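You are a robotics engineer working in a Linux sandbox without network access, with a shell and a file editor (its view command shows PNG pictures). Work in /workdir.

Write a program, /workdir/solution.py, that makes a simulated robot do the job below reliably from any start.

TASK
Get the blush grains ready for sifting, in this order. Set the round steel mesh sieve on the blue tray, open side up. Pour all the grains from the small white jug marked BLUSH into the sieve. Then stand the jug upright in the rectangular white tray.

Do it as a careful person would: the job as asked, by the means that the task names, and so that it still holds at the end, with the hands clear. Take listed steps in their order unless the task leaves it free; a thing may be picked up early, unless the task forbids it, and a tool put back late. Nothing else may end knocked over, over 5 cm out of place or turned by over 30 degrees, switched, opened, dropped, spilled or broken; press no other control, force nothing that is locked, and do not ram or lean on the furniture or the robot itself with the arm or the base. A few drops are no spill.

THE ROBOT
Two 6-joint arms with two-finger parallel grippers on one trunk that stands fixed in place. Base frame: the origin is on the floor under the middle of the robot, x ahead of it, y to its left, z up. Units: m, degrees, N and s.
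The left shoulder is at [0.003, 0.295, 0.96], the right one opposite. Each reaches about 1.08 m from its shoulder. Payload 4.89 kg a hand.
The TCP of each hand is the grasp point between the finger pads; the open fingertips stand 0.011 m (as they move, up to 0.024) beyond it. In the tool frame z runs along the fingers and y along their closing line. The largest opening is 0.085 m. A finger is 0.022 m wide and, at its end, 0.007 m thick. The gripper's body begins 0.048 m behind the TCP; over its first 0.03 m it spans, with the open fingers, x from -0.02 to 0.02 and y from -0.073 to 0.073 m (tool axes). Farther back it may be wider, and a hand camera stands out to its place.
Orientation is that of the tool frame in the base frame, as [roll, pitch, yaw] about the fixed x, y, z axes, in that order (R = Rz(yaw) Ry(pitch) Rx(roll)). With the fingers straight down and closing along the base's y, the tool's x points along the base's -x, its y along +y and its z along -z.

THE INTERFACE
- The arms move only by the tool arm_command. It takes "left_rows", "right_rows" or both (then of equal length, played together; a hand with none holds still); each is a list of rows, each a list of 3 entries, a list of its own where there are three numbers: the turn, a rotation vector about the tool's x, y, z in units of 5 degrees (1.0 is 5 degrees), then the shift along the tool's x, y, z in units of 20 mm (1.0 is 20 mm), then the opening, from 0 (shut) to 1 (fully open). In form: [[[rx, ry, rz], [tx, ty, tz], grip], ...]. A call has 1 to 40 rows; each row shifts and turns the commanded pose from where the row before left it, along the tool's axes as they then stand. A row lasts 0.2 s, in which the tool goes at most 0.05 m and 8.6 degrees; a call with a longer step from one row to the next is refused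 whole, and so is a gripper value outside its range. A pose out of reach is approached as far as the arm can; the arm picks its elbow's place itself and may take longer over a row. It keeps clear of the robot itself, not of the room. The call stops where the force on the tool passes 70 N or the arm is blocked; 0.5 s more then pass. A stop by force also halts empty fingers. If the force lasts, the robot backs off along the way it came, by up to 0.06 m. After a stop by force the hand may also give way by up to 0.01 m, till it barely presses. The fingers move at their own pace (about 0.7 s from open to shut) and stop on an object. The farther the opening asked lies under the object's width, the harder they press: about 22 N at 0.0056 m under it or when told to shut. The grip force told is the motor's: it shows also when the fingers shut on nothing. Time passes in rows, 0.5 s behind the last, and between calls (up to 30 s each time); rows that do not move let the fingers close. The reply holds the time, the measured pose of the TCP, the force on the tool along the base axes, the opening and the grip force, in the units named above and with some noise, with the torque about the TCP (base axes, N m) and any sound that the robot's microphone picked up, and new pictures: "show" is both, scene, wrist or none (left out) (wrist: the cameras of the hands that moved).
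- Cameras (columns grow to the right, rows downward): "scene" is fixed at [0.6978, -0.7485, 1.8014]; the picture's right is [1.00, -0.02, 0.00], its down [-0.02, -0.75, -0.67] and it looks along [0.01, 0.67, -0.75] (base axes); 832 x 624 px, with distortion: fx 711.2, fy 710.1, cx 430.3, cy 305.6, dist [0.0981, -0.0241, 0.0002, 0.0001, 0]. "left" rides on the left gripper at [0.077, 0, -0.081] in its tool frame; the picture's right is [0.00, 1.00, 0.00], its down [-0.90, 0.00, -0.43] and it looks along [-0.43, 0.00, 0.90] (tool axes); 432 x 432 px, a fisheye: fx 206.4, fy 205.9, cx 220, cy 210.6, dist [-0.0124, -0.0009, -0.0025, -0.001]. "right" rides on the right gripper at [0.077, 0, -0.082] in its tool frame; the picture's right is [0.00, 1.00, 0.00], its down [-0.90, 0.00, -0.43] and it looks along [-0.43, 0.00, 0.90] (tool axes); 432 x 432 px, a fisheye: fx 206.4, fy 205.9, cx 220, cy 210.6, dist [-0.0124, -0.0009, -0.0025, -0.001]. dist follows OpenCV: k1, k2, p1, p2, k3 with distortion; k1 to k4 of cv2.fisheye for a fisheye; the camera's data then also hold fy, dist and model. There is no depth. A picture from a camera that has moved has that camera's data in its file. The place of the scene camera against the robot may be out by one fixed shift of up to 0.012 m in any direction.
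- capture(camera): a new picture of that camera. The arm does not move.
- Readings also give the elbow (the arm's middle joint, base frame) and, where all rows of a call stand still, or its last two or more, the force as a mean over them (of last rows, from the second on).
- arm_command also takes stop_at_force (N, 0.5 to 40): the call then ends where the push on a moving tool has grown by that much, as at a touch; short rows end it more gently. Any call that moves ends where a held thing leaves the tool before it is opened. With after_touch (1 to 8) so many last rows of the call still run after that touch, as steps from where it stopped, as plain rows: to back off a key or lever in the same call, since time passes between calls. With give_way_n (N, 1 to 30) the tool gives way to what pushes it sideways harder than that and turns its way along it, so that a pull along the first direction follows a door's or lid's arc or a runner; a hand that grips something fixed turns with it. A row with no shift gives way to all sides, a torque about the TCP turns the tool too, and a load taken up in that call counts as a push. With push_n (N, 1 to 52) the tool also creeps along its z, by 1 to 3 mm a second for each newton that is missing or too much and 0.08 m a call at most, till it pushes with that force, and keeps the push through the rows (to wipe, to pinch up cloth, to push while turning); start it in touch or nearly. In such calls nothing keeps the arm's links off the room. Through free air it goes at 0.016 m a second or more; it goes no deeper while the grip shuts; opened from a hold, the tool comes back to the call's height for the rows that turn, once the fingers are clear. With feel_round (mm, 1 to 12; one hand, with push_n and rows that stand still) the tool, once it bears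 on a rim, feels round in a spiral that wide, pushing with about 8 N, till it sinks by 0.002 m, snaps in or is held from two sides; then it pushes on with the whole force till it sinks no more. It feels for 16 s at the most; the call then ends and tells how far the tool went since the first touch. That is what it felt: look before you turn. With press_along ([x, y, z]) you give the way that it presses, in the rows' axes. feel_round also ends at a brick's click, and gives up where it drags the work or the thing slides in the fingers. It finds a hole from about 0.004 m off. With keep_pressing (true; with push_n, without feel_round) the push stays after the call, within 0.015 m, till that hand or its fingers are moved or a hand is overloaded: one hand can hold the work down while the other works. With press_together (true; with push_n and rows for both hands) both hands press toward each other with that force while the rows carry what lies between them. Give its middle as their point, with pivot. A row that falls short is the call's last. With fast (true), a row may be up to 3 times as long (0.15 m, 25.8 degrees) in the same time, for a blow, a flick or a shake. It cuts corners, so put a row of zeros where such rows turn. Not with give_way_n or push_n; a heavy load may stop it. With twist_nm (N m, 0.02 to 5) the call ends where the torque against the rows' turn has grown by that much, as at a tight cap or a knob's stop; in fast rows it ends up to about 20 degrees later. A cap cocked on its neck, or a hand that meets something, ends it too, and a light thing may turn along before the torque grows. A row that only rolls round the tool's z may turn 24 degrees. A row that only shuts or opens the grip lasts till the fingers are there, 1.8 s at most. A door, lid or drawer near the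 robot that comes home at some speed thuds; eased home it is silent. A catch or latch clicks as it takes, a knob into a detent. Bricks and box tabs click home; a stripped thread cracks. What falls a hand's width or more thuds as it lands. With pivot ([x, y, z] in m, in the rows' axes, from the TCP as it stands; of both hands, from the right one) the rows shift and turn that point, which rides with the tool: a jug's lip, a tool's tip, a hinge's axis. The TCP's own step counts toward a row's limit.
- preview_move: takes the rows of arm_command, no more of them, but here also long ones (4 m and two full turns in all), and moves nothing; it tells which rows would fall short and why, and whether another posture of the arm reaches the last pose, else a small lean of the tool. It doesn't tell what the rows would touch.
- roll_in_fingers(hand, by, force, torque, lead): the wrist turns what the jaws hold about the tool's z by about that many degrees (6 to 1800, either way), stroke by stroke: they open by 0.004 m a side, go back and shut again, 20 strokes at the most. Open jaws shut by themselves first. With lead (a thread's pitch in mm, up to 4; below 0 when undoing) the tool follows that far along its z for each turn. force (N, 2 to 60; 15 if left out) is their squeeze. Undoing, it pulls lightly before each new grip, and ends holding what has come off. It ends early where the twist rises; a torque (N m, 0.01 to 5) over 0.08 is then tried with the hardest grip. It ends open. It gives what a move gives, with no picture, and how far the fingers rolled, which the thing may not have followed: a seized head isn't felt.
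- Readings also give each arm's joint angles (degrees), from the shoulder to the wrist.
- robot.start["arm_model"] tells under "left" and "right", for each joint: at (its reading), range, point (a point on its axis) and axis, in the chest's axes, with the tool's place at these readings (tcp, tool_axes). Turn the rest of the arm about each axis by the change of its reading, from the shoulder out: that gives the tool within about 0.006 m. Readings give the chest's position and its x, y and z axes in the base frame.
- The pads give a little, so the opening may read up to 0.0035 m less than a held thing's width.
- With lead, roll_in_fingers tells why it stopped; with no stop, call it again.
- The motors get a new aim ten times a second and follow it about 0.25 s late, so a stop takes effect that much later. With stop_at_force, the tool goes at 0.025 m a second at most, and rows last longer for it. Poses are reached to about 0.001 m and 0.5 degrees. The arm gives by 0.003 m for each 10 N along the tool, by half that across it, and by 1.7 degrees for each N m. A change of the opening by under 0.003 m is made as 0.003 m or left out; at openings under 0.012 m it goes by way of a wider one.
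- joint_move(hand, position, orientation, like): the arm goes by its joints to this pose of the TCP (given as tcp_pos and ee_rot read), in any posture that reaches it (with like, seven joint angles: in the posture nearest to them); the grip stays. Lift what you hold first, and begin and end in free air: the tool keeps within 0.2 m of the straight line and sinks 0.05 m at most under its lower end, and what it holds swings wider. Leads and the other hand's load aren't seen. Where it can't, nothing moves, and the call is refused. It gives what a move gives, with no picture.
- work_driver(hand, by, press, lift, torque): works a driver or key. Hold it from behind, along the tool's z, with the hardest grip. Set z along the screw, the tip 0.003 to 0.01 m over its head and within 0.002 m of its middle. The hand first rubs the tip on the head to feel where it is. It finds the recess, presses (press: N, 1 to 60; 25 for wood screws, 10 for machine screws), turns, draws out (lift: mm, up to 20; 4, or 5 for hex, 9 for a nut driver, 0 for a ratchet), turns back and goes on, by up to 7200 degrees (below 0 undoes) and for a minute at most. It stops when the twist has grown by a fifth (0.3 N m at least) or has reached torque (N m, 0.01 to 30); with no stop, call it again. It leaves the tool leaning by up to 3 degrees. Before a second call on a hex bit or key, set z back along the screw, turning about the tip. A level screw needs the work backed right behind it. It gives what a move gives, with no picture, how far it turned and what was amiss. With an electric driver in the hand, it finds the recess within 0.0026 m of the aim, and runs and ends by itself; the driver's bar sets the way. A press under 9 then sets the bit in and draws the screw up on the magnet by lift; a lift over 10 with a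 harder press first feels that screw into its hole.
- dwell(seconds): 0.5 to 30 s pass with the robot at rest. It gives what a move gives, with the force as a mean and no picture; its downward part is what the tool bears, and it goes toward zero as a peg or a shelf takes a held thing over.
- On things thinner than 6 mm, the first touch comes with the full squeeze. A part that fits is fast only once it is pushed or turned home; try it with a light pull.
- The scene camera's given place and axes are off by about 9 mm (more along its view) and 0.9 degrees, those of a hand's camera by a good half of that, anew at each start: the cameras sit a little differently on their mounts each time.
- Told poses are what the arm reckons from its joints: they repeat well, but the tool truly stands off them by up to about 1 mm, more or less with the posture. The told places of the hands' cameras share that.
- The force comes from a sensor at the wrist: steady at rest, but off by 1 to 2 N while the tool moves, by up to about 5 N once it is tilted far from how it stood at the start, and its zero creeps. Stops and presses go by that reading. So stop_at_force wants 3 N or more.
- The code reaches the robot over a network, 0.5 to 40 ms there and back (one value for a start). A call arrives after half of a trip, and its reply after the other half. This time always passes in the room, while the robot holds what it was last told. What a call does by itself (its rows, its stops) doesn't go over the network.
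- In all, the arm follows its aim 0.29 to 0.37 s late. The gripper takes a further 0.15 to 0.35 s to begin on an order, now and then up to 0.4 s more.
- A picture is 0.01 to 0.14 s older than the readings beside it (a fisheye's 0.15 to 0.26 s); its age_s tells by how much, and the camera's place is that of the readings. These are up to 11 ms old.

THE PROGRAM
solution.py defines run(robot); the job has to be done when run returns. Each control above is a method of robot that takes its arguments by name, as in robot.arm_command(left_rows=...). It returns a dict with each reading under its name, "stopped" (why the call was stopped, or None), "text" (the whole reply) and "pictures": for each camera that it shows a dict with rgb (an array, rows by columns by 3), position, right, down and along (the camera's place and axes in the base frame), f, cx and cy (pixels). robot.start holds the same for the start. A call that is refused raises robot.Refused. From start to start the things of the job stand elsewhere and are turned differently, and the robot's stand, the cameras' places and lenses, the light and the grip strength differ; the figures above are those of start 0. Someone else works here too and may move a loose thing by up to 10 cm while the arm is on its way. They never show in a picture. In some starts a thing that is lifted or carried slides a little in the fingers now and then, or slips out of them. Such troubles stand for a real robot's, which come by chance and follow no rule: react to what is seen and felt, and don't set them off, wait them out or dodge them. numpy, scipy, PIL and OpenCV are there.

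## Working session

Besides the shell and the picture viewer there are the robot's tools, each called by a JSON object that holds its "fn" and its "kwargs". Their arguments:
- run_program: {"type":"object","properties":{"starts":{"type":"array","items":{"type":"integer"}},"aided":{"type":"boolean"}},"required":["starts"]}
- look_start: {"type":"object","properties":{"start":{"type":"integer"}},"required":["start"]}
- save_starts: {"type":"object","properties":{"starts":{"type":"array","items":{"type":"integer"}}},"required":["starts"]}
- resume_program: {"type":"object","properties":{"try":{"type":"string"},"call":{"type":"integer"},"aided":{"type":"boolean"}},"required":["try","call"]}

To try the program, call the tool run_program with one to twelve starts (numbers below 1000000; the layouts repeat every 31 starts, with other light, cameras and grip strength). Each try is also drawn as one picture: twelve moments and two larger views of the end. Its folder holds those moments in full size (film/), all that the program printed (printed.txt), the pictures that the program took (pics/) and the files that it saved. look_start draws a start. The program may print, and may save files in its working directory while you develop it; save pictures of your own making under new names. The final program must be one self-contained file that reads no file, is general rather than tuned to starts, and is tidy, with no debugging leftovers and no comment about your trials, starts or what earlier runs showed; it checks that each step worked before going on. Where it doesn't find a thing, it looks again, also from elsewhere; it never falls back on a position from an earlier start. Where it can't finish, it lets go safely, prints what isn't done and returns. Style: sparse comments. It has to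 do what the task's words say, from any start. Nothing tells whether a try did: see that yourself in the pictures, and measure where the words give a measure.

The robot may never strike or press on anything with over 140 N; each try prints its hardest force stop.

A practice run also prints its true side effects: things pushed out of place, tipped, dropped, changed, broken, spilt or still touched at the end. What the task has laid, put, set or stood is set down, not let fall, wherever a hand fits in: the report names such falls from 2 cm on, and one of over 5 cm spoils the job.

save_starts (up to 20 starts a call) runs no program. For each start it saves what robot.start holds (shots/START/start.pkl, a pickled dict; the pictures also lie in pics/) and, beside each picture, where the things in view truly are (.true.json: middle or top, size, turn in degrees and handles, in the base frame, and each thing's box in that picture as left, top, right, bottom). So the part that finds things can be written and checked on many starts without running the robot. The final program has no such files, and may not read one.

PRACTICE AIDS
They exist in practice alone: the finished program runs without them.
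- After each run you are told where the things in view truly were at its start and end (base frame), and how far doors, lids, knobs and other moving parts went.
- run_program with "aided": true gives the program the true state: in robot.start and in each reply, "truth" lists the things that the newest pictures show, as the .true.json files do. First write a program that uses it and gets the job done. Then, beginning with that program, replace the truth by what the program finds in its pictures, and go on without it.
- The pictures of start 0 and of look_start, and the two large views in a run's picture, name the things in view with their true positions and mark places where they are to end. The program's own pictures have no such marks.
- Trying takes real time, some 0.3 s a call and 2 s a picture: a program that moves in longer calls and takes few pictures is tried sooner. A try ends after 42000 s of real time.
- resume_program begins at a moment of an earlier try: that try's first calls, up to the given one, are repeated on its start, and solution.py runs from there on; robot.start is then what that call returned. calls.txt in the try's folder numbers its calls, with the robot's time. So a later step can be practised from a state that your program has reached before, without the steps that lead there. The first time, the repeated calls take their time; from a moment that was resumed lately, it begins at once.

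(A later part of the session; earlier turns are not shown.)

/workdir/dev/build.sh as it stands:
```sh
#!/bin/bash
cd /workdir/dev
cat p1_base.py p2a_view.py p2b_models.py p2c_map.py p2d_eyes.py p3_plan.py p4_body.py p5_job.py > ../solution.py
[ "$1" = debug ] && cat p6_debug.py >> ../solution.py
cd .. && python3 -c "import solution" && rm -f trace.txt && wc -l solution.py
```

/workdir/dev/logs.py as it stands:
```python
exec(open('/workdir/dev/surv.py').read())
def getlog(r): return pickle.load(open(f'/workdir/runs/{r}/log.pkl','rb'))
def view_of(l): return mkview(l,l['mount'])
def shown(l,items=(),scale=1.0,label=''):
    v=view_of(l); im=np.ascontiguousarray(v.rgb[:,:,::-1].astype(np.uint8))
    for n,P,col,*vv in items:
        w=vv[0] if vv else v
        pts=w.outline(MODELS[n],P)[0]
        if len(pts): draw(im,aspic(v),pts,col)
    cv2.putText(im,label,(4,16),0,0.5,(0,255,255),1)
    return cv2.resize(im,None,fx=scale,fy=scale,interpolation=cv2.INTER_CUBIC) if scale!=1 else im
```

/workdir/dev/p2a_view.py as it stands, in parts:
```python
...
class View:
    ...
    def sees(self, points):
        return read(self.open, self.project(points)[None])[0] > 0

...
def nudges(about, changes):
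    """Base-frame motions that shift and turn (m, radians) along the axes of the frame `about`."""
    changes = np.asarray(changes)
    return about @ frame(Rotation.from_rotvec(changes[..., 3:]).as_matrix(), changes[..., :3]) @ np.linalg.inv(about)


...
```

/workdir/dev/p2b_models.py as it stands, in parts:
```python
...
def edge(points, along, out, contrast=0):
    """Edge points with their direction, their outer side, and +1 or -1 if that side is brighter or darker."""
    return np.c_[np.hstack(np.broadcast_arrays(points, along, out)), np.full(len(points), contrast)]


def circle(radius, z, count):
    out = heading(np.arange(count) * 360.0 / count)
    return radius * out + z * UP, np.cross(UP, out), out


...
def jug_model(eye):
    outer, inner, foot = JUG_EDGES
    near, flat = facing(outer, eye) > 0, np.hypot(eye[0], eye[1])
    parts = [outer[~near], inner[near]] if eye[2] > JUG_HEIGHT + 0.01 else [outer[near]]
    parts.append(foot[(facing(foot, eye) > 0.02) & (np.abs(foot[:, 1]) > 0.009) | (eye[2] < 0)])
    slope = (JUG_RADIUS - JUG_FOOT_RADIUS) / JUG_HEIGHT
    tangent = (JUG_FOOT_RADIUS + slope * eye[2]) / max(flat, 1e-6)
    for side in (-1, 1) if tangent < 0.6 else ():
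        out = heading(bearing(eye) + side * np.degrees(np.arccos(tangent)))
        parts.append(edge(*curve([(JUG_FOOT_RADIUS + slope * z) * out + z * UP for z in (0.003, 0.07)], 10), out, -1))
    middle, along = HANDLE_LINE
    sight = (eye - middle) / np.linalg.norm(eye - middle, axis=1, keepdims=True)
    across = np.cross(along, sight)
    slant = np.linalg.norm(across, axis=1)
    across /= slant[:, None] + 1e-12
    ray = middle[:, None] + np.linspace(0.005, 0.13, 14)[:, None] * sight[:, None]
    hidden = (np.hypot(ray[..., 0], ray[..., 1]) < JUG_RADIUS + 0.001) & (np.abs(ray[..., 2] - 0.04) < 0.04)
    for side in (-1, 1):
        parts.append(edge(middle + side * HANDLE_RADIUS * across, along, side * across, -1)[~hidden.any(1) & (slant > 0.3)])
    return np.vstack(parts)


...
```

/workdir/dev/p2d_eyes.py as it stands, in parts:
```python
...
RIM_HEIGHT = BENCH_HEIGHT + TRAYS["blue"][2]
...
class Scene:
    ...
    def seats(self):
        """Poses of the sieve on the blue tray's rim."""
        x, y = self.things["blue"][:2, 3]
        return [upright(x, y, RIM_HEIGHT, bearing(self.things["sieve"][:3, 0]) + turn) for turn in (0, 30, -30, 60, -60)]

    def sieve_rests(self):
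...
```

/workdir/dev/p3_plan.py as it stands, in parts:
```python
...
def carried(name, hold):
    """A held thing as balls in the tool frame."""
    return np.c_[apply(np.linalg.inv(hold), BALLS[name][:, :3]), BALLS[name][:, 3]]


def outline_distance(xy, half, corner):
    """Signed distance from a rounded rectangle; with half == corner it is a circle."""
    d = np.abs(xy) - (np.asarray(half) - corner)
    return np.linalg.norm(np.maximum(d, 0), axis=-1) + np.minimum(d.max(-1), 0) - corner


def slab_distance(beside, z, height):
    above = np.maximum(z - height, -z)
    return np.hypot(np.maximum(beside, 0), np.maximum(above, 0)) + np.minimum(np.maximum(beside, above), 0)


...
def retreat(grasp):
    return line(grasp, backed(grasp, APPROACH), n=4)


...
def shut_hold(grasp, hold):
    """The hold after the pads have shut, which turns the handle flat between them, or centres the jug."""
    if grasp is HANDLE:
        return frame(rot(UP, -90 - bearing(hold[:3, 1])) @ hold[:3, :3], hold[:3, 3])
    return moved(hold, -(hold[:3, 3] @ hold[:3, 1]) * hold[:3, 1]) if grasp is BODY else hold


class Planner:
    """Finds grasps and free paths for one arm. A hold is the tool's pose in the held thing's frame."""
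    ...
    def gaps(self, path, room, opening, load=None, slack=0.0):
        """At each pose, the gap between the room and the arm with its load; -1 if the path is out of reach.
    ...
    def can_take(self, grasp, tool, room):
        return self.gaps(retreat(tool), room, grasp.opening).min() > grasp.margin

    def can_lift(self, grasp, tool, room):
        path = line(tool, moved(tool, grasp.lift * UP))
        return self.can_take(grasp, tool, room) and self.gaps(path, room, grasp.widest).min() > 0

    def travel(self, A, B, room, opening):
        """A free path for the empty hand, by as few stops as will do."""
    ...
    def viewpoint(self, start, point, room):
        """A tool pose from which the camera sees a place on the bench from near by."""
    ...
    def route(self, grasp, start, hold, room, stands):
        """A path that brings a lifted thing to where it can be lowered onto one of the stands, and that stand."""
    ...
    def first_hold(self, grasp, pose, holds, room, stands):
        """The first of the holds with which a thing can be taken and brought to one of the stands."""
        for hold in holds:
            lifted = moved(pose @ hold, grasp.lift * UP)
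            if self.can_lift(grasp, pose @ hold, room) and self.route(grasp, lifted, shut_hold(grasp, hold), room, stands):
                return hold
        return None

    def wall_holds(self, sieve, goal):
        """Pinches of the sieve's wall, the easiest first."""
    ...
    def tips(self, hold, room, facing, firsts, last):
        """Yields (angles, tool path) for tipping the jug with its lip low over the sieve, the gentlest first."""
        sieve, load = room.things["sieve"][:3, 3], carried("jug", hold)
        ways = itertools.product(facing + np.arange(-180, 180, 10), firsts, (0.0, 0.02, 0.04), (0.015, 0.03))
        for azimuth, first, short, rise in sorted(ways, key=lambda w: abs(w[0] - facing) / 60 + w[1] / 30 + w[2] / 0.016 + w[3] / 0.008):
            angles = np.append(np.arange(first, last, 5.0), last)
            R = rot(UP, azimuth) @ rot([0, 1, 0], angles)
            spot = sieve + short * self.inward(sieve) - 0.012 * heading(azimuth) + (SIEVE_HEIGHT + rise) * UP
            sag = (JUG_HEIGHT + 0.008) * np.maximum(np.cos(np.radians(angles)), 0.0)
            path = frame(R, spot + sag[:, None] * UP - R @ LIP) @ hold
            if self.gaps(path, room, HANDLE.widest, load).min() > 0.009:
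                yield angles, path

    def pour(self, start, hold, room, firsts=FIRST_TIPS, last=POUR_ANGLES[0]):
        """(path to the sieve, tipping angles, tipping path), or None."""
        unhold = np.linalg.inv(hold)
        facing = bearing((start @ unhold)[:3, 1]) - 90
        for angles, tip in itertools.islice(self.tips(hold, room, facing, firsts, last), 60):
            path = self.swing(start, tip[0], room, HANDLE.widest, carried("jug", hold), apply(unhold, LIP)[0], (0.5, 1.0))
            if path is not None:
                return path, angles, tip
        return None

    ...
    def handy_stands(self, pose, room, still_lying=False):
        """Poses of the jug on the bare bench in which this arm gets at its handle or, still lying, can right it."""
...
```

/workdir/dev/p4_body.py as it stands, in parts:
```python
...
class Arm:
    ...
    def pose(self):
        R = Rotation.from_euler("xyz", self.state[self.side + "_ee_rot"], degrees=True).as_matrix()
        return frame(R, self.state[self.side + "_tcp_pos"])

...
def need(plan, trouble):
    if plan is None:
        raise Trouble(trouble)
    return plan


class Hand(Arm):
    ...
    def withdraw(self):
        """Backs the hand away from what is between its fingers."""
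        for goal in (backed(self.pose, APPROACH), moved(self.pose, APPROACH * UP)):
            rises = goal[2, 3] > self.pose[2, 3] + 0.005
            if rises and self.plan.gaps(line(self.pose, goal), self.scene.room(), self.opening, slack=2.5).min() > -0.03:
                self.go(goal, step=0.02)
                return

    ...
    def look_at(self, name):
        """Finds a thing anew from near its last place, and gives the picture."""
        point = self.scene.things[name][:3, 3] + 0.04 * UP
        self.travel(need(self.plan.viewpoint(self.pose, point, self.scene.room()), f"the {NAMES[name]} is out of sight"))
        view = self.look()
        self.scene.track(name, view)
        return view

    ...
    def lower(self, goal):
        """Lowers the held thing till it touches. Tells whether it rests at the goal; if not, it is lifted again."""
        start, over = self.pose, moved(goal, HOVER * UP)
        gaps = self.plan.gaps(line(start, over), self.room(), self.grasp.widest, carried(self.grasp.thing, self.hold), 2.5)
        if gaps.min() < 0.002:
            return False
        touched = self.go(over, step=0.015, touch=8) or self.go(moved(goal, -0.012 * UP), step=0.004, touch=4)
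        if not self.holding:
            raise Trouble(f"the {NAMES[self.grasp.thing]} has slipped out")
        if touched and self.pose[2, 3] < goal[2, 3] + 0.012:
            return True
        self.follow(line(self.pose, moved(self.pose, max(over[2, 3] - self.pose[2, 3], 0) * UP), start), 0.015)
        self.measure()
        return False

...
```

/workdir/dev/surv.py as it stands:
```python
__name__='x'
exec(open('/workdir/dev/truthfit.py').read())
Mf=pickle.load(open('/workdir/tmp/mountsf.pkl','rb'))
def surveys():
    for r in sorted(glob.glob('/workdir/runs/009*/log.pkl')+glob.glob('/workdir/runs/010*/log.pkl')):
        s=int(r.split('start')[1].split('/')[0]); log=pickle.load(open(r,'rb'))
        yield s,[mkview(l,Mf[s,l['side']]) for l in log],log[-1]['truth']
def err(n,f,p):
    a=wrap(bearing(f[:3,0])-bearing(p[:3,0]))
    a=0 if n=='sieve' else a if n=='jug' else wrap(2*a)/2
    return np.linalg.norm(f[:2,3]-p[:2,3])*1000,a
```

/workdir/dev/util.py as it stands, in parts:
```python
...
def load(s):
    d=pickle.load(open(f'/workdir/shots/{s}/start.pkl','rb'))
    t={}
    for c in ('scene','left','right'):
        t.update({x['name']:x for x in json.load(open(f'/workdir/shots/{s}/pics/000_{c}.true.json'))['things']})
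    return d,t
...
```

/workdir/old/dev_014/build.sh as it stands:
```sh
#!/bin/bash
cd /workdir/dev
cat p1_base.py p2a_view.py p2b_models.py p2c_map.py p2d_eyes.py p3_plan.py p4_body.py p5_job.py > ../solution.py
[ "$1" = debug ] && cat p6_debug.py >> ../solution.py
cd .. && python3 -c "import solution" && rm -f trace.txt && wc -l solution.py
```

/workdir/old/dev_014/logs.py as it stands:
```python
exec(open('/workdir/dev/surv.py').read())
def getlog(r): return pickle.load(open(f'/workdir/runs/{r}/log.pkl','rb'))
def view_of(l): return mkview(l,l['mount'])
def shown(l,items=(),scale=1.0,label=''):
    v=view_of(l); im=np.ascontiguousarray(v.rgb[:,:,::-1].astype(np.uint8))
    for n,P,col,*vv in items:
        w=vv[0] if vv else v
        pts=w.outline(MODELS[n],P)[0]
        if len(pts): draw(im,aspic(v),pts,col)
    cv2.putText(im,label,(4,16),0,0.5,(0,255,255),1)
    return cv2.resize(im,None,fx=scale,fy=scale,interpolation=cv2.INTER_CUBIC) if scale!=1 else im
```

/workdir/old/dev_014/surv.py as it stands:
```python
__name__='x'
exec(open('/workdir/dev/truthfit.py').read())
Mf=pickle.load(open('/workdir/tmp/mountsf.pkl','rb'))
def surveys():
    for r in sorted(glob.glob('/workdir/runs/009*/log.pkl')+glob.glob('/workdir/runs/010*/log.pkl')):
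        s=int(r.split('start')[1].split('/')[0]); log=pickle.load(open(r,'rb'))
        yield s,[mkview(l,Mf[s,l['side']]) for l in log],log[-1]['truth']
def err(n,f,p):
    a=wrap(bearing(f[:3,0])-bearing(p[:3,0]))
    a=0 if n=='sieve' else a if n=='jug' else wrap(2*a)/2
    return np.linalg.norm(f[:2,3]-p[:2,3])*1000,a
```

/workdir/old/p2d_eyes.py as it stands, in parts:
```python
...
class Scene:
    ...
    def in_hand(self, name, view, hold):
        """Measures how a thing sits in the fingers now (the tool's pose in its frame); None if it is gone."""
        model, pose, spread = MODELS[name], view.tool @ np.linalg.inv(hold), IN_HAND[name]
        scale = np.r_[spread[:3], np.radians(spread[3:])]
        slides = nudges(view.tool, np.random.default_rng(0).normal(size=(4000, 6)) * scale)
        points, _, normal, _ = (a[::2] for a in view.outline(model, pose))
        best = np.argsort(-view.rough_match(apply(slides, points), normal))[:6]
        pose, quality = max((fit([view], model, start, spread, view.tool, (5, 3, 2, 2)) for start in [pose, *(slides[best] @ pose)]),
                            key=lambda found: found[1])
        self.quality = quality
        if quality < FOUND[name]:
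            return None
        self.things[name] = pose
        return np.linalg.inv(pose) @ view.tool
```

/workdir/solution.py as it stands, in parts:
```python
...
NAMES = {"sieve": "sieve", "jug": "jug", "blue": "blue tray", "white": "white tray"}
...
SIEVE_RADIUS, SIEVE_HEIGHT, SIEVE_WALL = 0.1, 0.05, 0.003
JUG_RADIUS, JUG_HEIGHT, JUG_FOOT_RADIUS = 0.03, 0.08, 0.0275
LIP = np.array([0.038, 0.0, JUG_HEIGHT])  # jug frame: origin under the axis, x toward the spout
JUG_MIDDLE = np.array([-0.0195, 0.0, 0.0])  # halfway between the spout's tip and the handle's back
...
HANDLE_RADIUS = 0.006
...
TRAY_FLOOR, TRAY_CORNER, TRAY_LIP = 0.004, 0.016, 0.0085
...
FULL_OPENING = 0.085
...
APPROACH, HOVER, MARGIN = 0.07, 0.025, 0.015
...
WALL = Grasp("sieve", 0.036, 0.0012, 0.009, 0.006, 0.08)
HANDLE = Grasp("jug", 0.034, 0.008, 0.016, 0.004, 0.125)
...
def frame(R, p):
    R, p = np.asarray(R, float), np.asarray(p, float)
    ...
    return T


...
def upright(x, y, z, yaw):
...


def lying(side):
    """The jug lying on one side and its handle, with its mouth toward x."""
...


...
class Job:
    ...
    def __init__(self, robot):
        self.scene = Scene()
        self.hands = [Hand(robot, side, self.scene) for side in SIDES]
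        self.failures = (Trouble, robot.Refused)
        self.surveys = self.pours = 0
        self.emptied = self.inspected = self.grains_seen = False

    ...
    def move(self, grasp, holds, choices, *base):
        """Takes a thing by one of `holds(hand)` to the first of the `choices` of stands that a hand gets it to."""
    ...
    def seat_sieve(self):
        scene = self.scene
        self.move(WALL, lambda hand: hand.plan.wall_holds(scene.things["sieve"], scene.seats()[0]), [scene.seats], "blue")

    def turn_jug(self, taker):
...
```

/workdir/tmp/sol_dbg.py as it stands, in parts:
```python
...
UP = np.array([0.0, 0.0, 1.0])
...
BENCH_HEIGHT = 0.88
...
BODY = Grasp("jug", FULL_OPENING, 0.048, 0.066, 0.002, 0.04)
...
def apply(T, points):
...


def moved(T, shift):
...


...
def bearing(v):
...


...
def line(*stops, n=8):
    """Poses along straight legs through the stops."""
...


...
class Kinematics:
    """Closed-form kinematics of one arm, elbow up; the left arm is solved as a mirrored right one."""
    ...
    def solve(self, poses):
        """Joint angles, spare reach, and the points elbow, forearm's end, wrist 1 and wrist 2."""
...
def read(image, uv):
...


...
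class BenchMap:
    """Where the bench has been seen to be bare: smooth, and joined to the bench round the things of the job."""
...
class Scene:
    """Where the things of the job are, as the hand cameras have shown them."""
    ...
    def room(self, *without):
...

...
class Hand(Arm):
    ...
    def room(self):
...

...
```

```bash
cd /workdir; kill -- -$(cat /tmp/bash_jobs.1000/2877a111a0c1/pid); nproc; grep -v "sieve\|blue\|white\|let_go right" runs/021_start119/trace.txt | cut -c1-165 | head -90
```

```text
2
[0] SURVEY cpu 0
[184]   #5 search jug x6 q 0.47 at [0.887, 0.075, 0.943] lean 85 | err [1.0, 0.0, 3.0] yaw 6 truelean 87
[220] take left jug0.04 open 0.0847
[227]   #6 search jug x1 q 0.46 at [0.89, 0.075, 0.948] lean 83 | err [2.0, -2.0, 9.0] yaw 4 truelean 87
[242]   #7 in hand jug q 0.62 moved [0.002, 4.263] at [0.888, 0.075, 0.947] lean 87 | err [1.0, -0.0, 4.0] yaw 0 truelean 88
[244]   #8 in hand jug q 0.51 moved [0.004, 0.571] at [0.888, 0.075, 0.983] lean 87 | err [-0.0, -1.0, 0.0] yaw 1 truelean 88
[244] set_down left  open 0.0585
[244] TROUBLE no way is free to set the jug down
[244] let_go left  open 0.0585
[247]   #9 in hand jug q 0.52 moved [0.0, 3.023] at [0.888, 0.075, 0.982] lean 87 | err [-1.0, -1.0, 1.0] yaw 0 truelean 88
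[247] set_down left  open 0.0585
[247] TROUBLE no way is free to set the jug down
[250] STOP stopped in row 3 (left hand): the force on the tool changed by as much as was asked; the c
[250] release left  open 0.0585
[257] SURVEY cpu 48
[293]   #15 search jug x6 q 0.45 at [0.888, 0.075, 0.944] lean 87 | err [2.0, -0.0, 1.0] yaw 4 truelean 88
[321] take left jug0.04 open 0.0851
[328]   #16 search jug x1 q 0.70 at [0.889, 0.076, 0.946] lean 88 | err [2.0, 0.0, 2.0] yaw -0 truelean 88
[334]   #17 in hand jug q 0.56 moved [0.0, 3.157] at [0.889, 0.076, 0.946] lean 87 | err [-0.0, 0.0, 3.0] yaw -0 truelean 88
[336]   #18 in hand jug q 0.43 moved [0.007, 0.971] at [0.888, 0.077, 0.978] lean 87 | err [-1.0, 0.0, -4.0] yaw 0 truelean 88
[336] set_down left  open 0.0585
[336] TROUBLE no way is free to set the jug down
[336] let_go left  open 0.0585
[339]   #19 in hand jug q 0.44 moved [0.002, 0.537] at [0.887, 0.076, 0.977] lean 87 | err [-1.0, -0.0, -5.0] yaw 1 truelean 88
[339] set_down left  open 0.0585
[339] TROUBLE no way is free to set the jug down
[342] STOP stopped in row 3 (left hand): the force on the tool changed by as much as was asked; the c
[342] release left  open 0.0585
[348] SURVEY cpu 72
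[385]   #25 search jug x6 q 0.47 at [0.889, 0.075, 0.945] lean 86 | err [1.0, -1.0, 3.0] yaw 4 truelean 88
[412] take left jug0.04 open 0.0851
[418]   #26 search jug x1 q 0.44 at [0.892, 0.074, 0.948] lean 83 | err [6.0, 2.0, 6.0] yaw 24 truelean 88
[429]   #27 search jug x1 q 0.54 at [0.891, 0.075, 0.948] lean 84 | err [5.0, 3.0, 5.0] yaw 21 truelean 88
[446]   #28 in hand jug q 0.50 moved [0.002, 3.769] at [0.889, 0.076, 0.948] lean 87 | err [5.0, 6.0, 3.0] yaw 9 truelean 88
[448]   #29 in hand jug q 0.45 moved [0.006, 1.668] at [0.889, 0.075, 0.983] lean 88 | err [3.0, 5.0, -4.0] yaw 8 truelean 88
[448] set_down left  open 0.0585
[448] TROUBLE no way is free to set the jug down
[448] let_go left  open 0.0585
[451]   #30 in hand jug q 0.46 moved [0.0, 0.857] at [0.889, 0.075, 0.983] lean 87 | err [3.0, 5.0, -3.0] yaw 10 truelean 88
[451] set_down left  open 0.0585
[451] TROUBLE no way is free to set the jug down
[454] STOP stopped in row 3 (left hand): the force on the tool changed by as much as was asked; the c
[454] release left  open 0.0585
[460] SURVEY cpu 116
[495]   #36 search jug x6 q 0.45 at [0.887, 0.075, 0.945] lean 84 | err [0.0, -0.0, 5.0] yaw 8 truelean 88
[521] take left jug0.04 open 0.0851
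[528]   #37 search jug x1 q 0.66 at [0.889, 0.076, 0.947] lean 87 | err [4.0, 5.0, 2.0] yaw 9 truelean 88
[528] TROUBLE the jug can't be taken as it is
[528] let_go left  open 0.0851
[531] SURVEY cpu 138
[567]   #43 search jug x6 q 0.38 at [0.889, 0.074, 0.944] lean 90 | err [3.0, 1.0, -1.0] yaw -1 truelean 88
[567] TROUBLE neither hand can move the jug
[567] let_go left  open 0.0851
[567] SURVEY cpu 157
[625]   #49 search jug x6 q 0.45 at [0.89, 0.074, 0.944] lean 89 | err [3.0, 1.0, -1.0] yaw -0 truelean 88
[625] TROUBLE neither hand can move the jug
[625] let_go left  open 0.0851
[625] SURVEY cpu 185
[692]   #55 search jug x6 q 0.45 at [0.889, 0.075, 0.944] lean 86 | err [1.0, 0.0, 2.0] yaw 4 truelean 88
[717] take left jug0.04 open 0.0851
[724]   #56 search jug x1 q 0.68 at [0.888, 0.076, 0.946] lean 89 | err [1.0, 1.0, 2.0] yaw -0 truelean 88
[731]   #57 in hand jug q 0.56 moved [0.002, 1.466] at [0.888, 0.076, 0.944] lean 87 | err [-0.0, 0.0, 1.0] yaw 1 truelean 88
[732]   #58 in hand jug q 0.47 moved [0.007, 2.247] at [0.889, 0.076, 0.977] lean 86 | err [-0.0, -0.0, -5.0] yaw 2 truelean 88
[732] set_down left  open 0.0585
[732] TROUBLE no way is free to set the jug down
[732] let_go left  open 0.0585
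[735]   #59 in hand jug q 0.46 moved [0.0, 0.117] at [0.889, 0.076, 0.977] lean 86 | err [-0.0, -0.0, -4.0] yaw 1 truelean 88
[735] set_down left  open 0.0585
[735] TROUBLE no way is free to set the jug down
[738] STOP stopped in row 3 (left hand): the force on the tool changed by as much as was asked; the c
[738] release left  open 0.0585
[745] SURVEY cpu 207
[781]   #65 search jug x6 q 0.45 at [0.889, 0.075, 0.945] lean 86 | err [1.0, -0.0, 3.0] yaw 5 truelean 88
[809] take left jug0.04 open 0.0851
[815]   #66 search jug x1 q 0.45 at [0.891, 0.074, 0.949] lean 83 | err [6.0, 1.0, 6.0] yaw 19 truelean 88
[825]   #67 search jug x1 q 0.49 at [0.889, 0.076, 0.947] lean 89 | err [7.0, 11.0, 39.0] yaw -174 truelean 88 BAD
[836]   #68 search jug x1 q 0.49 at [0.892, 0.074, 0.949] lean 86 | err [3.0, -2.0, 6.0] yaw 2 truelean 88
[846]   #69 search jug x1 q 0.60 at [0.889, 0.075, 0.948] lean 87 | err [1.0, 1.0, 5.0] yaw 2 truelean 88
[852]   #70 in hand jug q 0.60 moved [0.003, 2.021] at [0.889, 0.076, 0.945] lean 87 | err [1.0, 1.0, 2.0] yaw 1 truelean 88
[854] STOP stopped in row 5 (left hand): the held thing left the tool; the commanded pose is now the 
[854] TROUBLE the left arm stopped in row 5 (left hand): the held thing left the tool; the commanded pose is now the measure
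[854] let_go left  open 0.0
[858] STOP stopped in row 4 (left hand): the held thing left the tool; the commanded pose is now the 
[858] TROUBLE the left arm stopped in row 4 (left hand): the held thing left the tool; the commanded pose is now the measure
[858] SURVEY cpu 256
[893]   #76 search jug x6 q 0.46 at [0.89, 0.068, 0.94] lean 85 | err [2.0, -0.0, -2.0] yaw 0 truelean 84
[929] take left jug0.04 open 0.0847
[936]   #77 search jug x1 q 0.46 at [0.889, 0.071, 0.944] lean 85 | err [1.0, 2.0, 2.0] yaw 2 truelean 84
[951]   #78 in hand jug q 0.62 moved [0.001, 3.032] at [0.889, 0.071, 0.943] lean 84 | err [0.0, 1.0, 2.0] yaw 1 truelean 85
[953] STOP stopped in row 5 (left hand): the held thing left the tool; the commanded pose is now the 
```

```bash
cd /workdir; cat > tmp/t14.py <<'E'
exec(open('/workdir/dev/logs.py').read())
log=getlog('021_start119')
views=[view_of(l) for l in log[:6]]
start=pickle.load(open(glob.glob('/workdir/shots/*/start.pkl')[0],'rb'))
sc=Scene(); sc.things=dict(log[6]['things']); sc.map=BenchMap(views,sc.things); room=sc.room('jug')
pl=Planner(Kinematics(start,'left'))
for k in (9,19,30):
    l=log[k]; T=view_of(l).tool; hold=l['hold']; jug=T@np.linalg.inv(hold)
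    print(k,'tool',T[:3,3].round(3),T[:3,2].round(2),T[:3,1].round(2),'q',pl.kin.solve(T[None])[0].round(),pl.kin.solve(T[None])[1].round(3))
    stands=pl.handy_stands(jug,room,True); load=carried('jug',hold)
    ok=[s for s in stands if pl.can_take(BODY,s@hold,room)]
    print(len(stands),len(ok),[ (s[:2,3].round(2).tolist(),round(bearing(s[:3,2])),round(pl.gaps(retreat(s@hold),room,BODY.opening).min(),3)) for s in stands])
    for h in (0.04,0.08,0.125,0.145):
        low=(apply(T,load[:,:3])[:,2]-load[:,3]).min(); U=moved(T,max(BENCH_HEIGHT+h-low,0)*UP)
        print('  lift',h,pl.gaps(line(T,U),room,BODY.widest,slack=2.5).min().round(3),pl.gaps(U[None],room,BODY.widest,load).round(3))
    print(pl.route(BODY,T,hold,room,stands) is not None)
E
python3 tmp/t14.py
```

```text
9 tool [0.928 0.046 1.   ] [ 0.3  -0.22 -0.93] [-0.59 -0.81 -0.  ] q [[ 13.  58.  31. 109.  82. 158.]] [0.03]
20 8 [([0.88, 0.24], 168, np.float64(-1.0)), ([0.88, 0.26], -167, np.float64(-1.0)), ([0.87, 0.23], 143, np.float64(-1.0)), ([0.87, 0.27], -142, np.float64(-1.0)), ([0.86, 0.21], 118, np.float64(-1.0)), ([0.88, 0.27], 169, np.float64(-1.0)), ([0.88, 0.28], -166, np.float64(-1.0)), ([0.87, 0.25], 144, np.float64(-1.0)), ([0.87, 0.3], -141, np.float64(-1.0)), ([0.86, 0.24], 119, np.float64(-1.0)), ([0.83, 0.24], 167, np.float64(-1.0)), ([0.83, 0.26], -168, np.float64(0.043)), ([0.82, 0.23], 142, np.float64(0.053)), ([0.82, 0.27], -143, np.float64(0.044)), ([0.81, 0.21], 117, np.float64(0.059)), ([0.83, 0.27], 169, np.float64(-1.0)), ([0.83, 0.28], -166, np.float64(0.051)), ([0.82, 0.25], 144, np.float64(0.057)), ([0.82, 0.3], -141, np.float64(0.042)), ([0.81, 0.24], 119, np.float64(0.061))]
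  lift 0.04 0.05 [0.028]
  lift 0.08 0.046 [0.031]
  lift 0.125 -1.0 [-1.]
  lift 0.145 -1.0 [-1.]
False
19 tool [0.928 0.049 0.994] [ 0.23 -0.17 -0.96] [-0.58 -0.82  0.  ] q [[ 13.  64.  19.  98.  84. 159.]] [0.011]
20 6 [([0.9, 0.24], 168, np.float64(-1.0)), ([0.9, 0.26], -167, np.float64(-1.0)), ([0.9, 0.23], 143, np.float64(-1.0)), ([0.89, 0.28], -142, np.float64(-1.0)), ([0.88, 0.22], 118, np.float64(-1.0)), ([0.9, 0.27], 170, np.float64(-1.0)), ([0.9, 0.29], -165, np.float64(-1.0)), ([0.9, 0.25], 145, np.float64(-1.0)), ([0.89, 0.3], -140, np.float64(-1.0)), ([0.88, 0.24], 120, np.float64(-1.0)), ([0.88, 0.27], 170, np.float64(-1.0)), ([0.88, 0.29], -165, np.float64(-1.0)), ([0.87, 0.25], 145, np.float64(-1.0)), ([0.87, 0.3], -140, np.float64(0.047)), ([0.86, 0.24], 120, np.float64(0.053)), ([0.85, 0.24], 167, np.float64(-1.0)), ([0.85, 0.26], -168, np.float64(0.042)), ([0.84, 0.23], 142, np.float64(0.053)), ([0.85, 0.28], -143, np.float64(0.049)), ([0.83, 0.22], 117, np.float64(0.053))]
  lift 0.04 0.048 [0.029]
  lift 0.08 -1.0 [-1.]
  lift 0.125 -1.0 [-1.]
  lift 0.145 -1.0 [-1.]
False
30 tool [0.929 0.047 0.999] [ 0.28 -0.21 -0.93] [-0.6 -0.8 -0. ] q [[ 13.  59.  28. 107.  82. 157.]] [0.025]
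20 8 [([0.9, 0.24], 168, np.float64(-1.0)), ([0.9, 0.26], -167, np.float64(-1.0)), ([0.9, 0.23], 143, np.float64(-1.0)), ([0.9, 0.27], -142, np.float64(-1.0)), ([0.88, 0.21], 118, np.float64(-1.0)), ([0.88, 0.27], 169, np.float64(-1.0)), ([0.88, 0.29], -166, np.float64(-1.0)), ([0.87, 0.25], 144, np.float64(-1.0)), ([0.87, 0.3], -141, np.float64(-1.0)), ([0.86, 0.24], 119, np.float64(-1.0)), ([0.83, 0.24], 167, np.float64(-1.0)), ([0.83, 0.26], -168, np.float64(0.047)), ([0.82, 0.23], 142, np.float64(0.049)), ([0.82, 0.27], -143, np.float64(0.049)), ([0.81, 0.21], 117, np.float64(0.049)), ([0.83, 0.27], 169, np.float64(-1.0)), ([0.83, 0.28], -166, np.float64(0.049)), ([0.82, 0.25], 144, np.float64(0.049)), ([0.82, 0.3], -141, np.float64(0.044)), ([0.81, 0.24], 119, np.float64(0.049))]
  lift 0.04 0.05 [0.015]
  lift 0.08 0.035 [0.035]
  lift 0.125 -1.0 [-1.]
  lift 0.145 -1.0 [-1.]
True
```

```bash
cd /workdir; rm -f tmp/seed.pkl; time timeout 560 python3 dev/test_lying.py 4 | tail -14
```

```text
Counter({('ok', 1): 72, ('ok', 2): 28, ('FAIL neither hand can move the', 0): 4}) max time 17
(17, 3, 'FAIL neither hand can move the', '', [0.74, 0.49], 123, 0.054, 1)
(7, 0, 'FAIL neither hand can move the', '', [0.61, 0.29], -135, 0.044, 1)
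(76, 3, 'FAIL neither hand can move the', '', [0.76, 0.08], -93, 0.047, 2)
(85, 3, 'FAIL neither hand can move the', '', [0.77, 0.45], 97, 0.049, 1)
real	3m26.931s
user	5m41.575s
sys	0m0.191s
```

```bash
cd /workdir; python3 - <<'E'
p='dev/p5_job.py'; s=open(p).read()
s=s.replace("self.failures = (Trouble, robot.Refused)","self.failures = (Trouble, robot.Refused, ValueError, cv2.error)")
open(p,'w').write(s)
E
dev/build.sh; python3 -m pyflakes solution.py 2>&1 | head; awk 'length>120 {print FILENAME":"NR": "length": "$0}' solution.py
python3 - <<'E'
import ast,re,collections
src=open('/workdir/solution.py').read(); t=ast.parse(src)
words=collections.Counter(re.findall(r'[A-Za-z_]\w*',src))
names=set()
for n in ast.walk(t):
    if isinstance(n,(ast.FunctionDef,ast.ClassDef)): names.add(n.name)
    if isinstance(n,ast.Name) and isinstance(n.ctx,ast.Store): names.add(n.id)
    if isinstance(n,ast.Attribute) and isinstance(n.ctx,ast.Store): names.add(n.attr)
print([n for n in names if words[n]<2])
for f in ast.walk(t):
    if isinstance(f,ast.FunctionDef):
        st={n.id for n in ast.walk(f) if isinstance(n,ast.Name) and isinstance(n.ctx,ast.Store)}|{a.arg for a in f.args.args}
        ld={n.id for n in ast.walk(f) if isinstance(n,ast.Name) and isinstance(n.ctx,ast.Load)}
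        if st-ld-{'_','self'}: print(f.name,st-ld-{'_','self'})
E
grep -n "open(\|pickle\|truth\|import " solution.py
```

```text
1397 solution.py
python3.13: No module named pyflakes
solution.py:346: 121:         seen = [view.sees(middle + spots * 0.2 / tile).mean() / np.linalg.norm(middle - view.eye) ** 2 for view in views]
solution.py:420: 124: SIEVE_EDGES = [edge(*circle(SIEVE_RADIUS - SIEVE_WALL, SIEVE_HEIGHT, 96), 1), edge(*circle(SIEVE_RADIUS, SIEVE_HEIGHT, 96)),
solution.py:458: 124:         parts.append(edge(middle + side * HANDLE_RADIUS * across, along, side * across, -1)[~hidden.any(1) & (slant > 0.3)])
solution.py:571: 121:     return [upright(0, 0, level, yaw) @ shape for yaw in range(0, 360, 12) for shape in (lying(1), lying(-1), on_handle)]
solution.py:617: 123:     slides = nudges(view.tool, np.random.default_rng(0).normal(size=(4000, 6)) * np.r_[spread[:3], np.radians(spread[3:])])
solution.py:705: 121:         return [upright(x, y, RIM_HEIGHT, bearing(self.things["sieve"][:3, 0]) + turn) for turn in (0, 30, -30, 60, -60)]
solution.py:764: 131:         d = np.minimum(outline_distance(xy, JUG_RADIUS, JUG_RADIUS), outline_distance(xy - JUG_MIDDLE[:2], (0.0575, 0.007), 0.007))
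solution.py:813: 123:     """Holds across the jug: from above if it stands, leaning over the mouth if it lies; off centre where room is short."""
solution.py:889: 130:             if self.gaps(goal[None], room, FULL_OPENING)[0] > MARGIN and self.travel(start, goal, room, FULL_OPENING) is not None:
solution.py:936: 123:             if self.can_lift(grasp, pose @ hold, room) and self.route(grasp, lifted, shut_hold(grasp, hold), room, stands):
solution.py:955: 137:         for azimuth, first, short, rise in sorted(ways, key=lambda w: abs(w[0] - facing) / 60 + w[1] / 30 + w[2] / 0.016 + w[3] / 0.008):
solution.py:969: 122:             path = self.swing(start, tip[0], room, HANDLE.widest, carried("jug", hold), apply(unhold, LIP)[0], (0.5, 1.0))
solution.py:979: 126:             jug = upright(*(tray + TRAY_FLOOR * UP + short * inward), bearing(-inward) + turn) @ frame(np.eye(3), -JUG_MIDDLE)
solution.py:981: 131:             gap = min(self.gaps(down, room, HANDLE.widest, load).min(), self.gaps(retreat(jug @ hold), room, HANDLE.opening).min())
solution.py:1125: 121:             if rises and self.plan.gaps(line(self.pose, goal), self.scene.room(), self.opening, slack=2.5).min() > -0.03:
solution.py:1141: 121:         self.travel(need(self.plan.viewpoint(self.pose, point, self.scene.room()), f"the {NAMES[name]} is out of sight"))
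solution.py:1203: 123:         gaps = self.plan.gaps(line(start, over), self.room(), self.grasp.widest, carried(self.grasp.thing, self.hold), 2.5)
solution.py:1332: 122:         self.move(WALL, lambda hand: hand.plan.wall_holds(scene.things["sieve"], scene.seats()[0]), [scene.seats], "blue")
[]
scan {'score'}
model {'eye'}
2:import collections
3:import copy
4:import itertools
6:import cv2
7:import numpy as np
8:from scipy import ndimage
9:from scipy.spatial.transform import Rotation, Slerp
```

```bash
cd /workdir; python3 - <<'E'
def sub(p,*pairs):
    p='dev/'+p; s=open(p).read()
    for a,b in pairs:
        assert s.count(a)==1,(p,a)
        s=s.replace(a,b)
    open(p,'w').write(s)
sub('p2a_view.py',
('''        seen = [view.sees(middle + spots * 0.2 / tile).mean() / np.linalg.norm(middle - view.eye) ** 2 for view in views]
''','''        around = middle + spots * 0.2 / tile
        seen = [view.sees(around).mean() / np.linalg.norm(middle - view.eye) ** 2 for view in views]
'''))
sub('p2b_models.py',
('''SIEVE_EDGES = [edge(*circle(SIEVE_RADIUS - SIEVE_WALL, SIEVE_HEIGHT, 96), 1), edge(*circle(SIEVE_RADIUS, SIEVE_HEIGHT, 96)),
               edge(*circle(SIEVE_RADIUS - 0.0005, 0.0, 48)), edge(*circle(SIEVE_RADIUS - 0.0078, 0.0035, 48), -1)]
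''','''SIEVE_EDGES = [edge(*circle(SIEVE_RADIUS - SIEVE_WALL, SIEVE_HEIGHT, 96), 1),
               edge(*circle(SIEVE_RADIUS, SIEVE_HEIGHT, 96)),
               edge(*circle(SIEVE_RADIUS - 0.0005, 0.0, 48)),
               edge(*circle(SIEVE_RADIUS - 0.0078, 0.0035, 48), -1)]
'''),
('''    for side in (-1, 1):
        parts.append(edge(middle + side * HANDLE_RADIUS * across, along, side * across, -1)[~hidden.any(1) & (slant > 0.3)])
''','''    shown = ~hidden.any(1) & (slant > 0.3)
    parts += [edge(middle + side * HANDLE_RADIUS * across, along, side * across, -1)[shown] for side in (-1, 1)]
'''))
sub('p2d_eyes.py',
('''    return [upright(0, 0, level, yaw) @ shape for yaw in range(0, 360, 12) for shape in (lying(1), lying(-1), on_handle)]
''','''    shapes = lying(1), lying(-1), on_handle
    return [upright(0, 0, level, yaw) @ shape for yaw in range(0, 360, 12) for shape in shapes]
'''),
('''    slides = nudges(view.tool, np.random.default_rng(0).normal(size=(4000, 6)) * np.r_[spread[:3], np.radians(spread[3:])])
''','''    scale = np.r_[spread[:3], np.radians(spread[3:])]
    slides = nudges(view.tool, np.random.default_rng(0).normal(size=(4000, 6)) * scale)
'''),
('''        x, y = self.things["blue"][:2, 3]
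        return [upright(x, y, RIM_HEIGHT, bearing(self.things["sieve"][:3, 0]) + turn) for turn in (0, 30, -30, 60, -60)]
''','''        (x, y), yaw = self.things["blue"][:2, 3], bearing(self.things["sieve"][:3, 0])
        return [upright(x, y, RIM_HEIGHT, yaw + turn) for turn in (0, 30, -30, 60, -60)]
'''))
sub('p3_plan.py',
('''        d = np.minimum(outline_distance(xy, JUG_RADIUS, JUG_RADIUS), outline_distance(xy - JUG_MIDDLE[:2], (0.0575, 0.007), 0.007))
        return slab_distance(d, z, JUG_HEIGHT)
''','''        body = outline_distance(xy, JUG_RADIUS, JUG_RADIUS)
        spout_to_handle = outline_distance(xy - JUG_MIDDLE[:2], (0.0575, 0.007), 0.007)
        return slab_distance(np.minimum(body, spout_to_handle), z, JUG_HEIGHT)
'''),
('''"""Holds across the jug: from above if it stands, leaning over the mouth if it lies; off centre where room is short."""''',
 '''"""Holds across the jug: from above if it stands, leaning over the mouth if it lies; the centred ones first."""'''),
('''            if self.gaps(goal[None], room, FULL_OPENING)[0] > MARGIN and self.travel(start, goal, room, FULL_OPENING) is not None:
''','''            free = self.gaps(goal[None], room, FULL_OPENING)[0] > MARGIN
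            if free and self.travel(start, goal, room, FULL_OPENING) is not None:
'''),
('''            lifted = moved(pose @ hold, grasp.lift * UP)
            if self.can_lift(grasp, pose @ hold, room) and self.route(grasp, lifted, shut_hold(grasp, hold), room, stands):
''','''            lifted, shut = moved(pose @ hold, grasp.lift * UP), shut_hold(grasp, hold)
            if self.can_lift(grasp, pose @ hold, room) and self.route(grasp, lifted, shut, room, stands):
'''),
('''        ways = itertools.product(facing + np.arange(-180, 180, 10), firsts, (0.0, 0.02, 0.04), (0.015, 0.03))
        for azimuth, first, short, rise in sorted(ways, key=lambda w: abs(w[0] - facing) / 60 + w[1] / 30 + w[2] / 0.016 + w[3] / 0.008):
            angles = np.append(np.arange(first, last, 5.0), last)
''','''        ways = itertools.product(range(-180, 180, 10), firsts, (0.0, 0.02, 0.04), (0.015, 0.03))
        for turn, first, short, rise in sorted(ways, key=lambda way: (np.abs(way) / [60, 30, 0.016, 0.008]).sum()):
            azimuth, angles = facing + turn, np.append(np.arange(first, last, 5.0), last)
'''),
('''        unhold = np.linalg.inv(hold)
        facing = bearing((start @ unhold)[:3, 1]) - 90
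''','''        unhold, load = np.linalg.inv(hold), carried("jug", hold)
        facing = bearing((start @ unhold)[:3, 1]) - 90
'''),
('''HANDLE.widest, carried("jug", hold), apply(unhold, LIP)[0], (0.5, 1.0))''','''HANDLE.widest, load, apply(unhold, LIP)[0], (0.5, 1.0))'''),
('''            jug = upright(*(tray + TRAY_FLOOR * UP + short * inward), bearing(-inward) + turn) @ frame(np.eye(3), -JUG_MIDDLE)
''','''            middle = upright(*(tray + TRAY_FLOOR * UP + short * inward), bearing(-inward) + turn)
            jug = middle @ frame(np.eye(3), -JUG_MIDDLE)
'''),
('''            gap = min(self.gaps(down, room, HANDLE.widest, load).min(), self.gaps(retreat(jug @ hold), room, HANDLE.opening).min())
''','''            gap = min(self.gaps(down, room, HANDLE.widest, load).min(),
                      self.gaps(retreat(jug @ hold), room, HANDLE.opening).min())
'''))
sub('p4_body.py',
('''            rises = goal[2, 3] > self.pose[2, 3] + 0.005
            if rises and self.plan.gaps(line(self.pose, goal), self.scene.room(), self.opening, slack=2.5).min() > -0.03:
''','''            gaps = self.plan.gaps(line(self.pose, goal), self.scene.room(), self.opening, slack=2.5)
            if goal[2, 3] > self.pose[2, 3] + 0.005 and gaps.min() > -0.03:
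'''),
('''        point = self.scene.things[name][:3, 3] + 0.04 * UP
        self.travel(need(self.plan.viewpoint(self.pose, point, self.scene.room()), f"the {NAMES[name]} is out of sight"))
''','''        goal = self.plan.viewpoint(self.pose, self.scene.things[name][:3, 3] + 0.04 * UP, self.scene.room())
        self.travel(need(goal, f"the {NAMES[name]} is out of sight"))
'''),
('''        start, over = self.pose, moved(goal, HOVER * UP)
        gaps = self.plan.gaps(line(start, over), self.room(), self.grasp.widest, carried(self.grasp.thing, self.hold), 2.5)
        if gaps.min() < 0.002:
''','''        start, over, load = self.pose, moved(goal, HOVER * UP), carried(self.grasp.thing, self.hold)
        if self.plan.gaps(line(start, over), self.room(), self.grasp.widest, load, slack=2.5).min() < 0.002:
'''))
sub('p5_job.py',
('''        scene = self.scene
        self.move(WALL, lambda hand: hand.plan.wall_holds(scene.things["sieve"], scene.seats()[0]), [scene.seats], "blue")
''','''        things, seats = self.scene.things, self.scene.seats
        self.move(WALL, lambda hand: hand.plan.wall_holds(things["sieve"], seats()[0]), [seats], "blue")
'''))
E
dev/build.sh; awk 'length>120' solution.py; ls tmp/drops.json tmp/seed.pkl; grep -c "" solution.py; grep -n "#" solution.py; md5sum solution.py; cp solution.py old/final_candidate1.py
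```

```text
1405 solution.py
1405
18:LIP = np.array([0.038, 0.0, JUG_HEIGHT])  # jug frame: origin under the axis, x toward the spout
19:JUG_MIDDLE = np.array([-0.0195, 0.0, 0.0])  # halfway between the spout's tip and the handle's back
28:LOOKOUTS = ((0.66, 0.12, 0), (0.68, 0.38, 0), (0.86, 0.16, 20))  # the camera's x and |y|, and the hand's tilt
44:# ---------------------------------------------------------------- geometry
138:        self.limits[4] = 22.0, 158.0  # away from the wrist's singular poses
180:# ---------------------------------------------------------------- pictures
361:# ---------------------------------------------------------------- edge models
363:# straight edges of one open finger in the tool frame: from, to (mm), and the brighter side
533:        bare[max(first - 7, 0):first + 8] &= bare[first + 8]  # things may reach up to the bench's front edge
542:# ---------------------------------------------------------------- finding things
544:# how far a fit may shift and turn a thing (m, degrees)
728:# ---------------------------------------------------------------- free space
791:        # a wall, a shelf overhead, and tall apparatus at both ends
807:# ---------------------------------------------------------------- planning
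858:            gaps.append(apply(path, load[:, :3].mean(0))[..., 0] - room.map.front + 0.02)  # keep it over the bench
1027:# ---------------------------------------------------------------- motion
1252:            self.wait(1.5)  # empty fingers shut meanwhile
1270:# ---------------------------------------------------------------- the job
bc533f0984bb8025800a9e20350736f3  solution.pyls: cannot access 'tmp/drops.json': No such file or directory
ls: cannot access 'tmp/seed.pkl': No such file or directory
```

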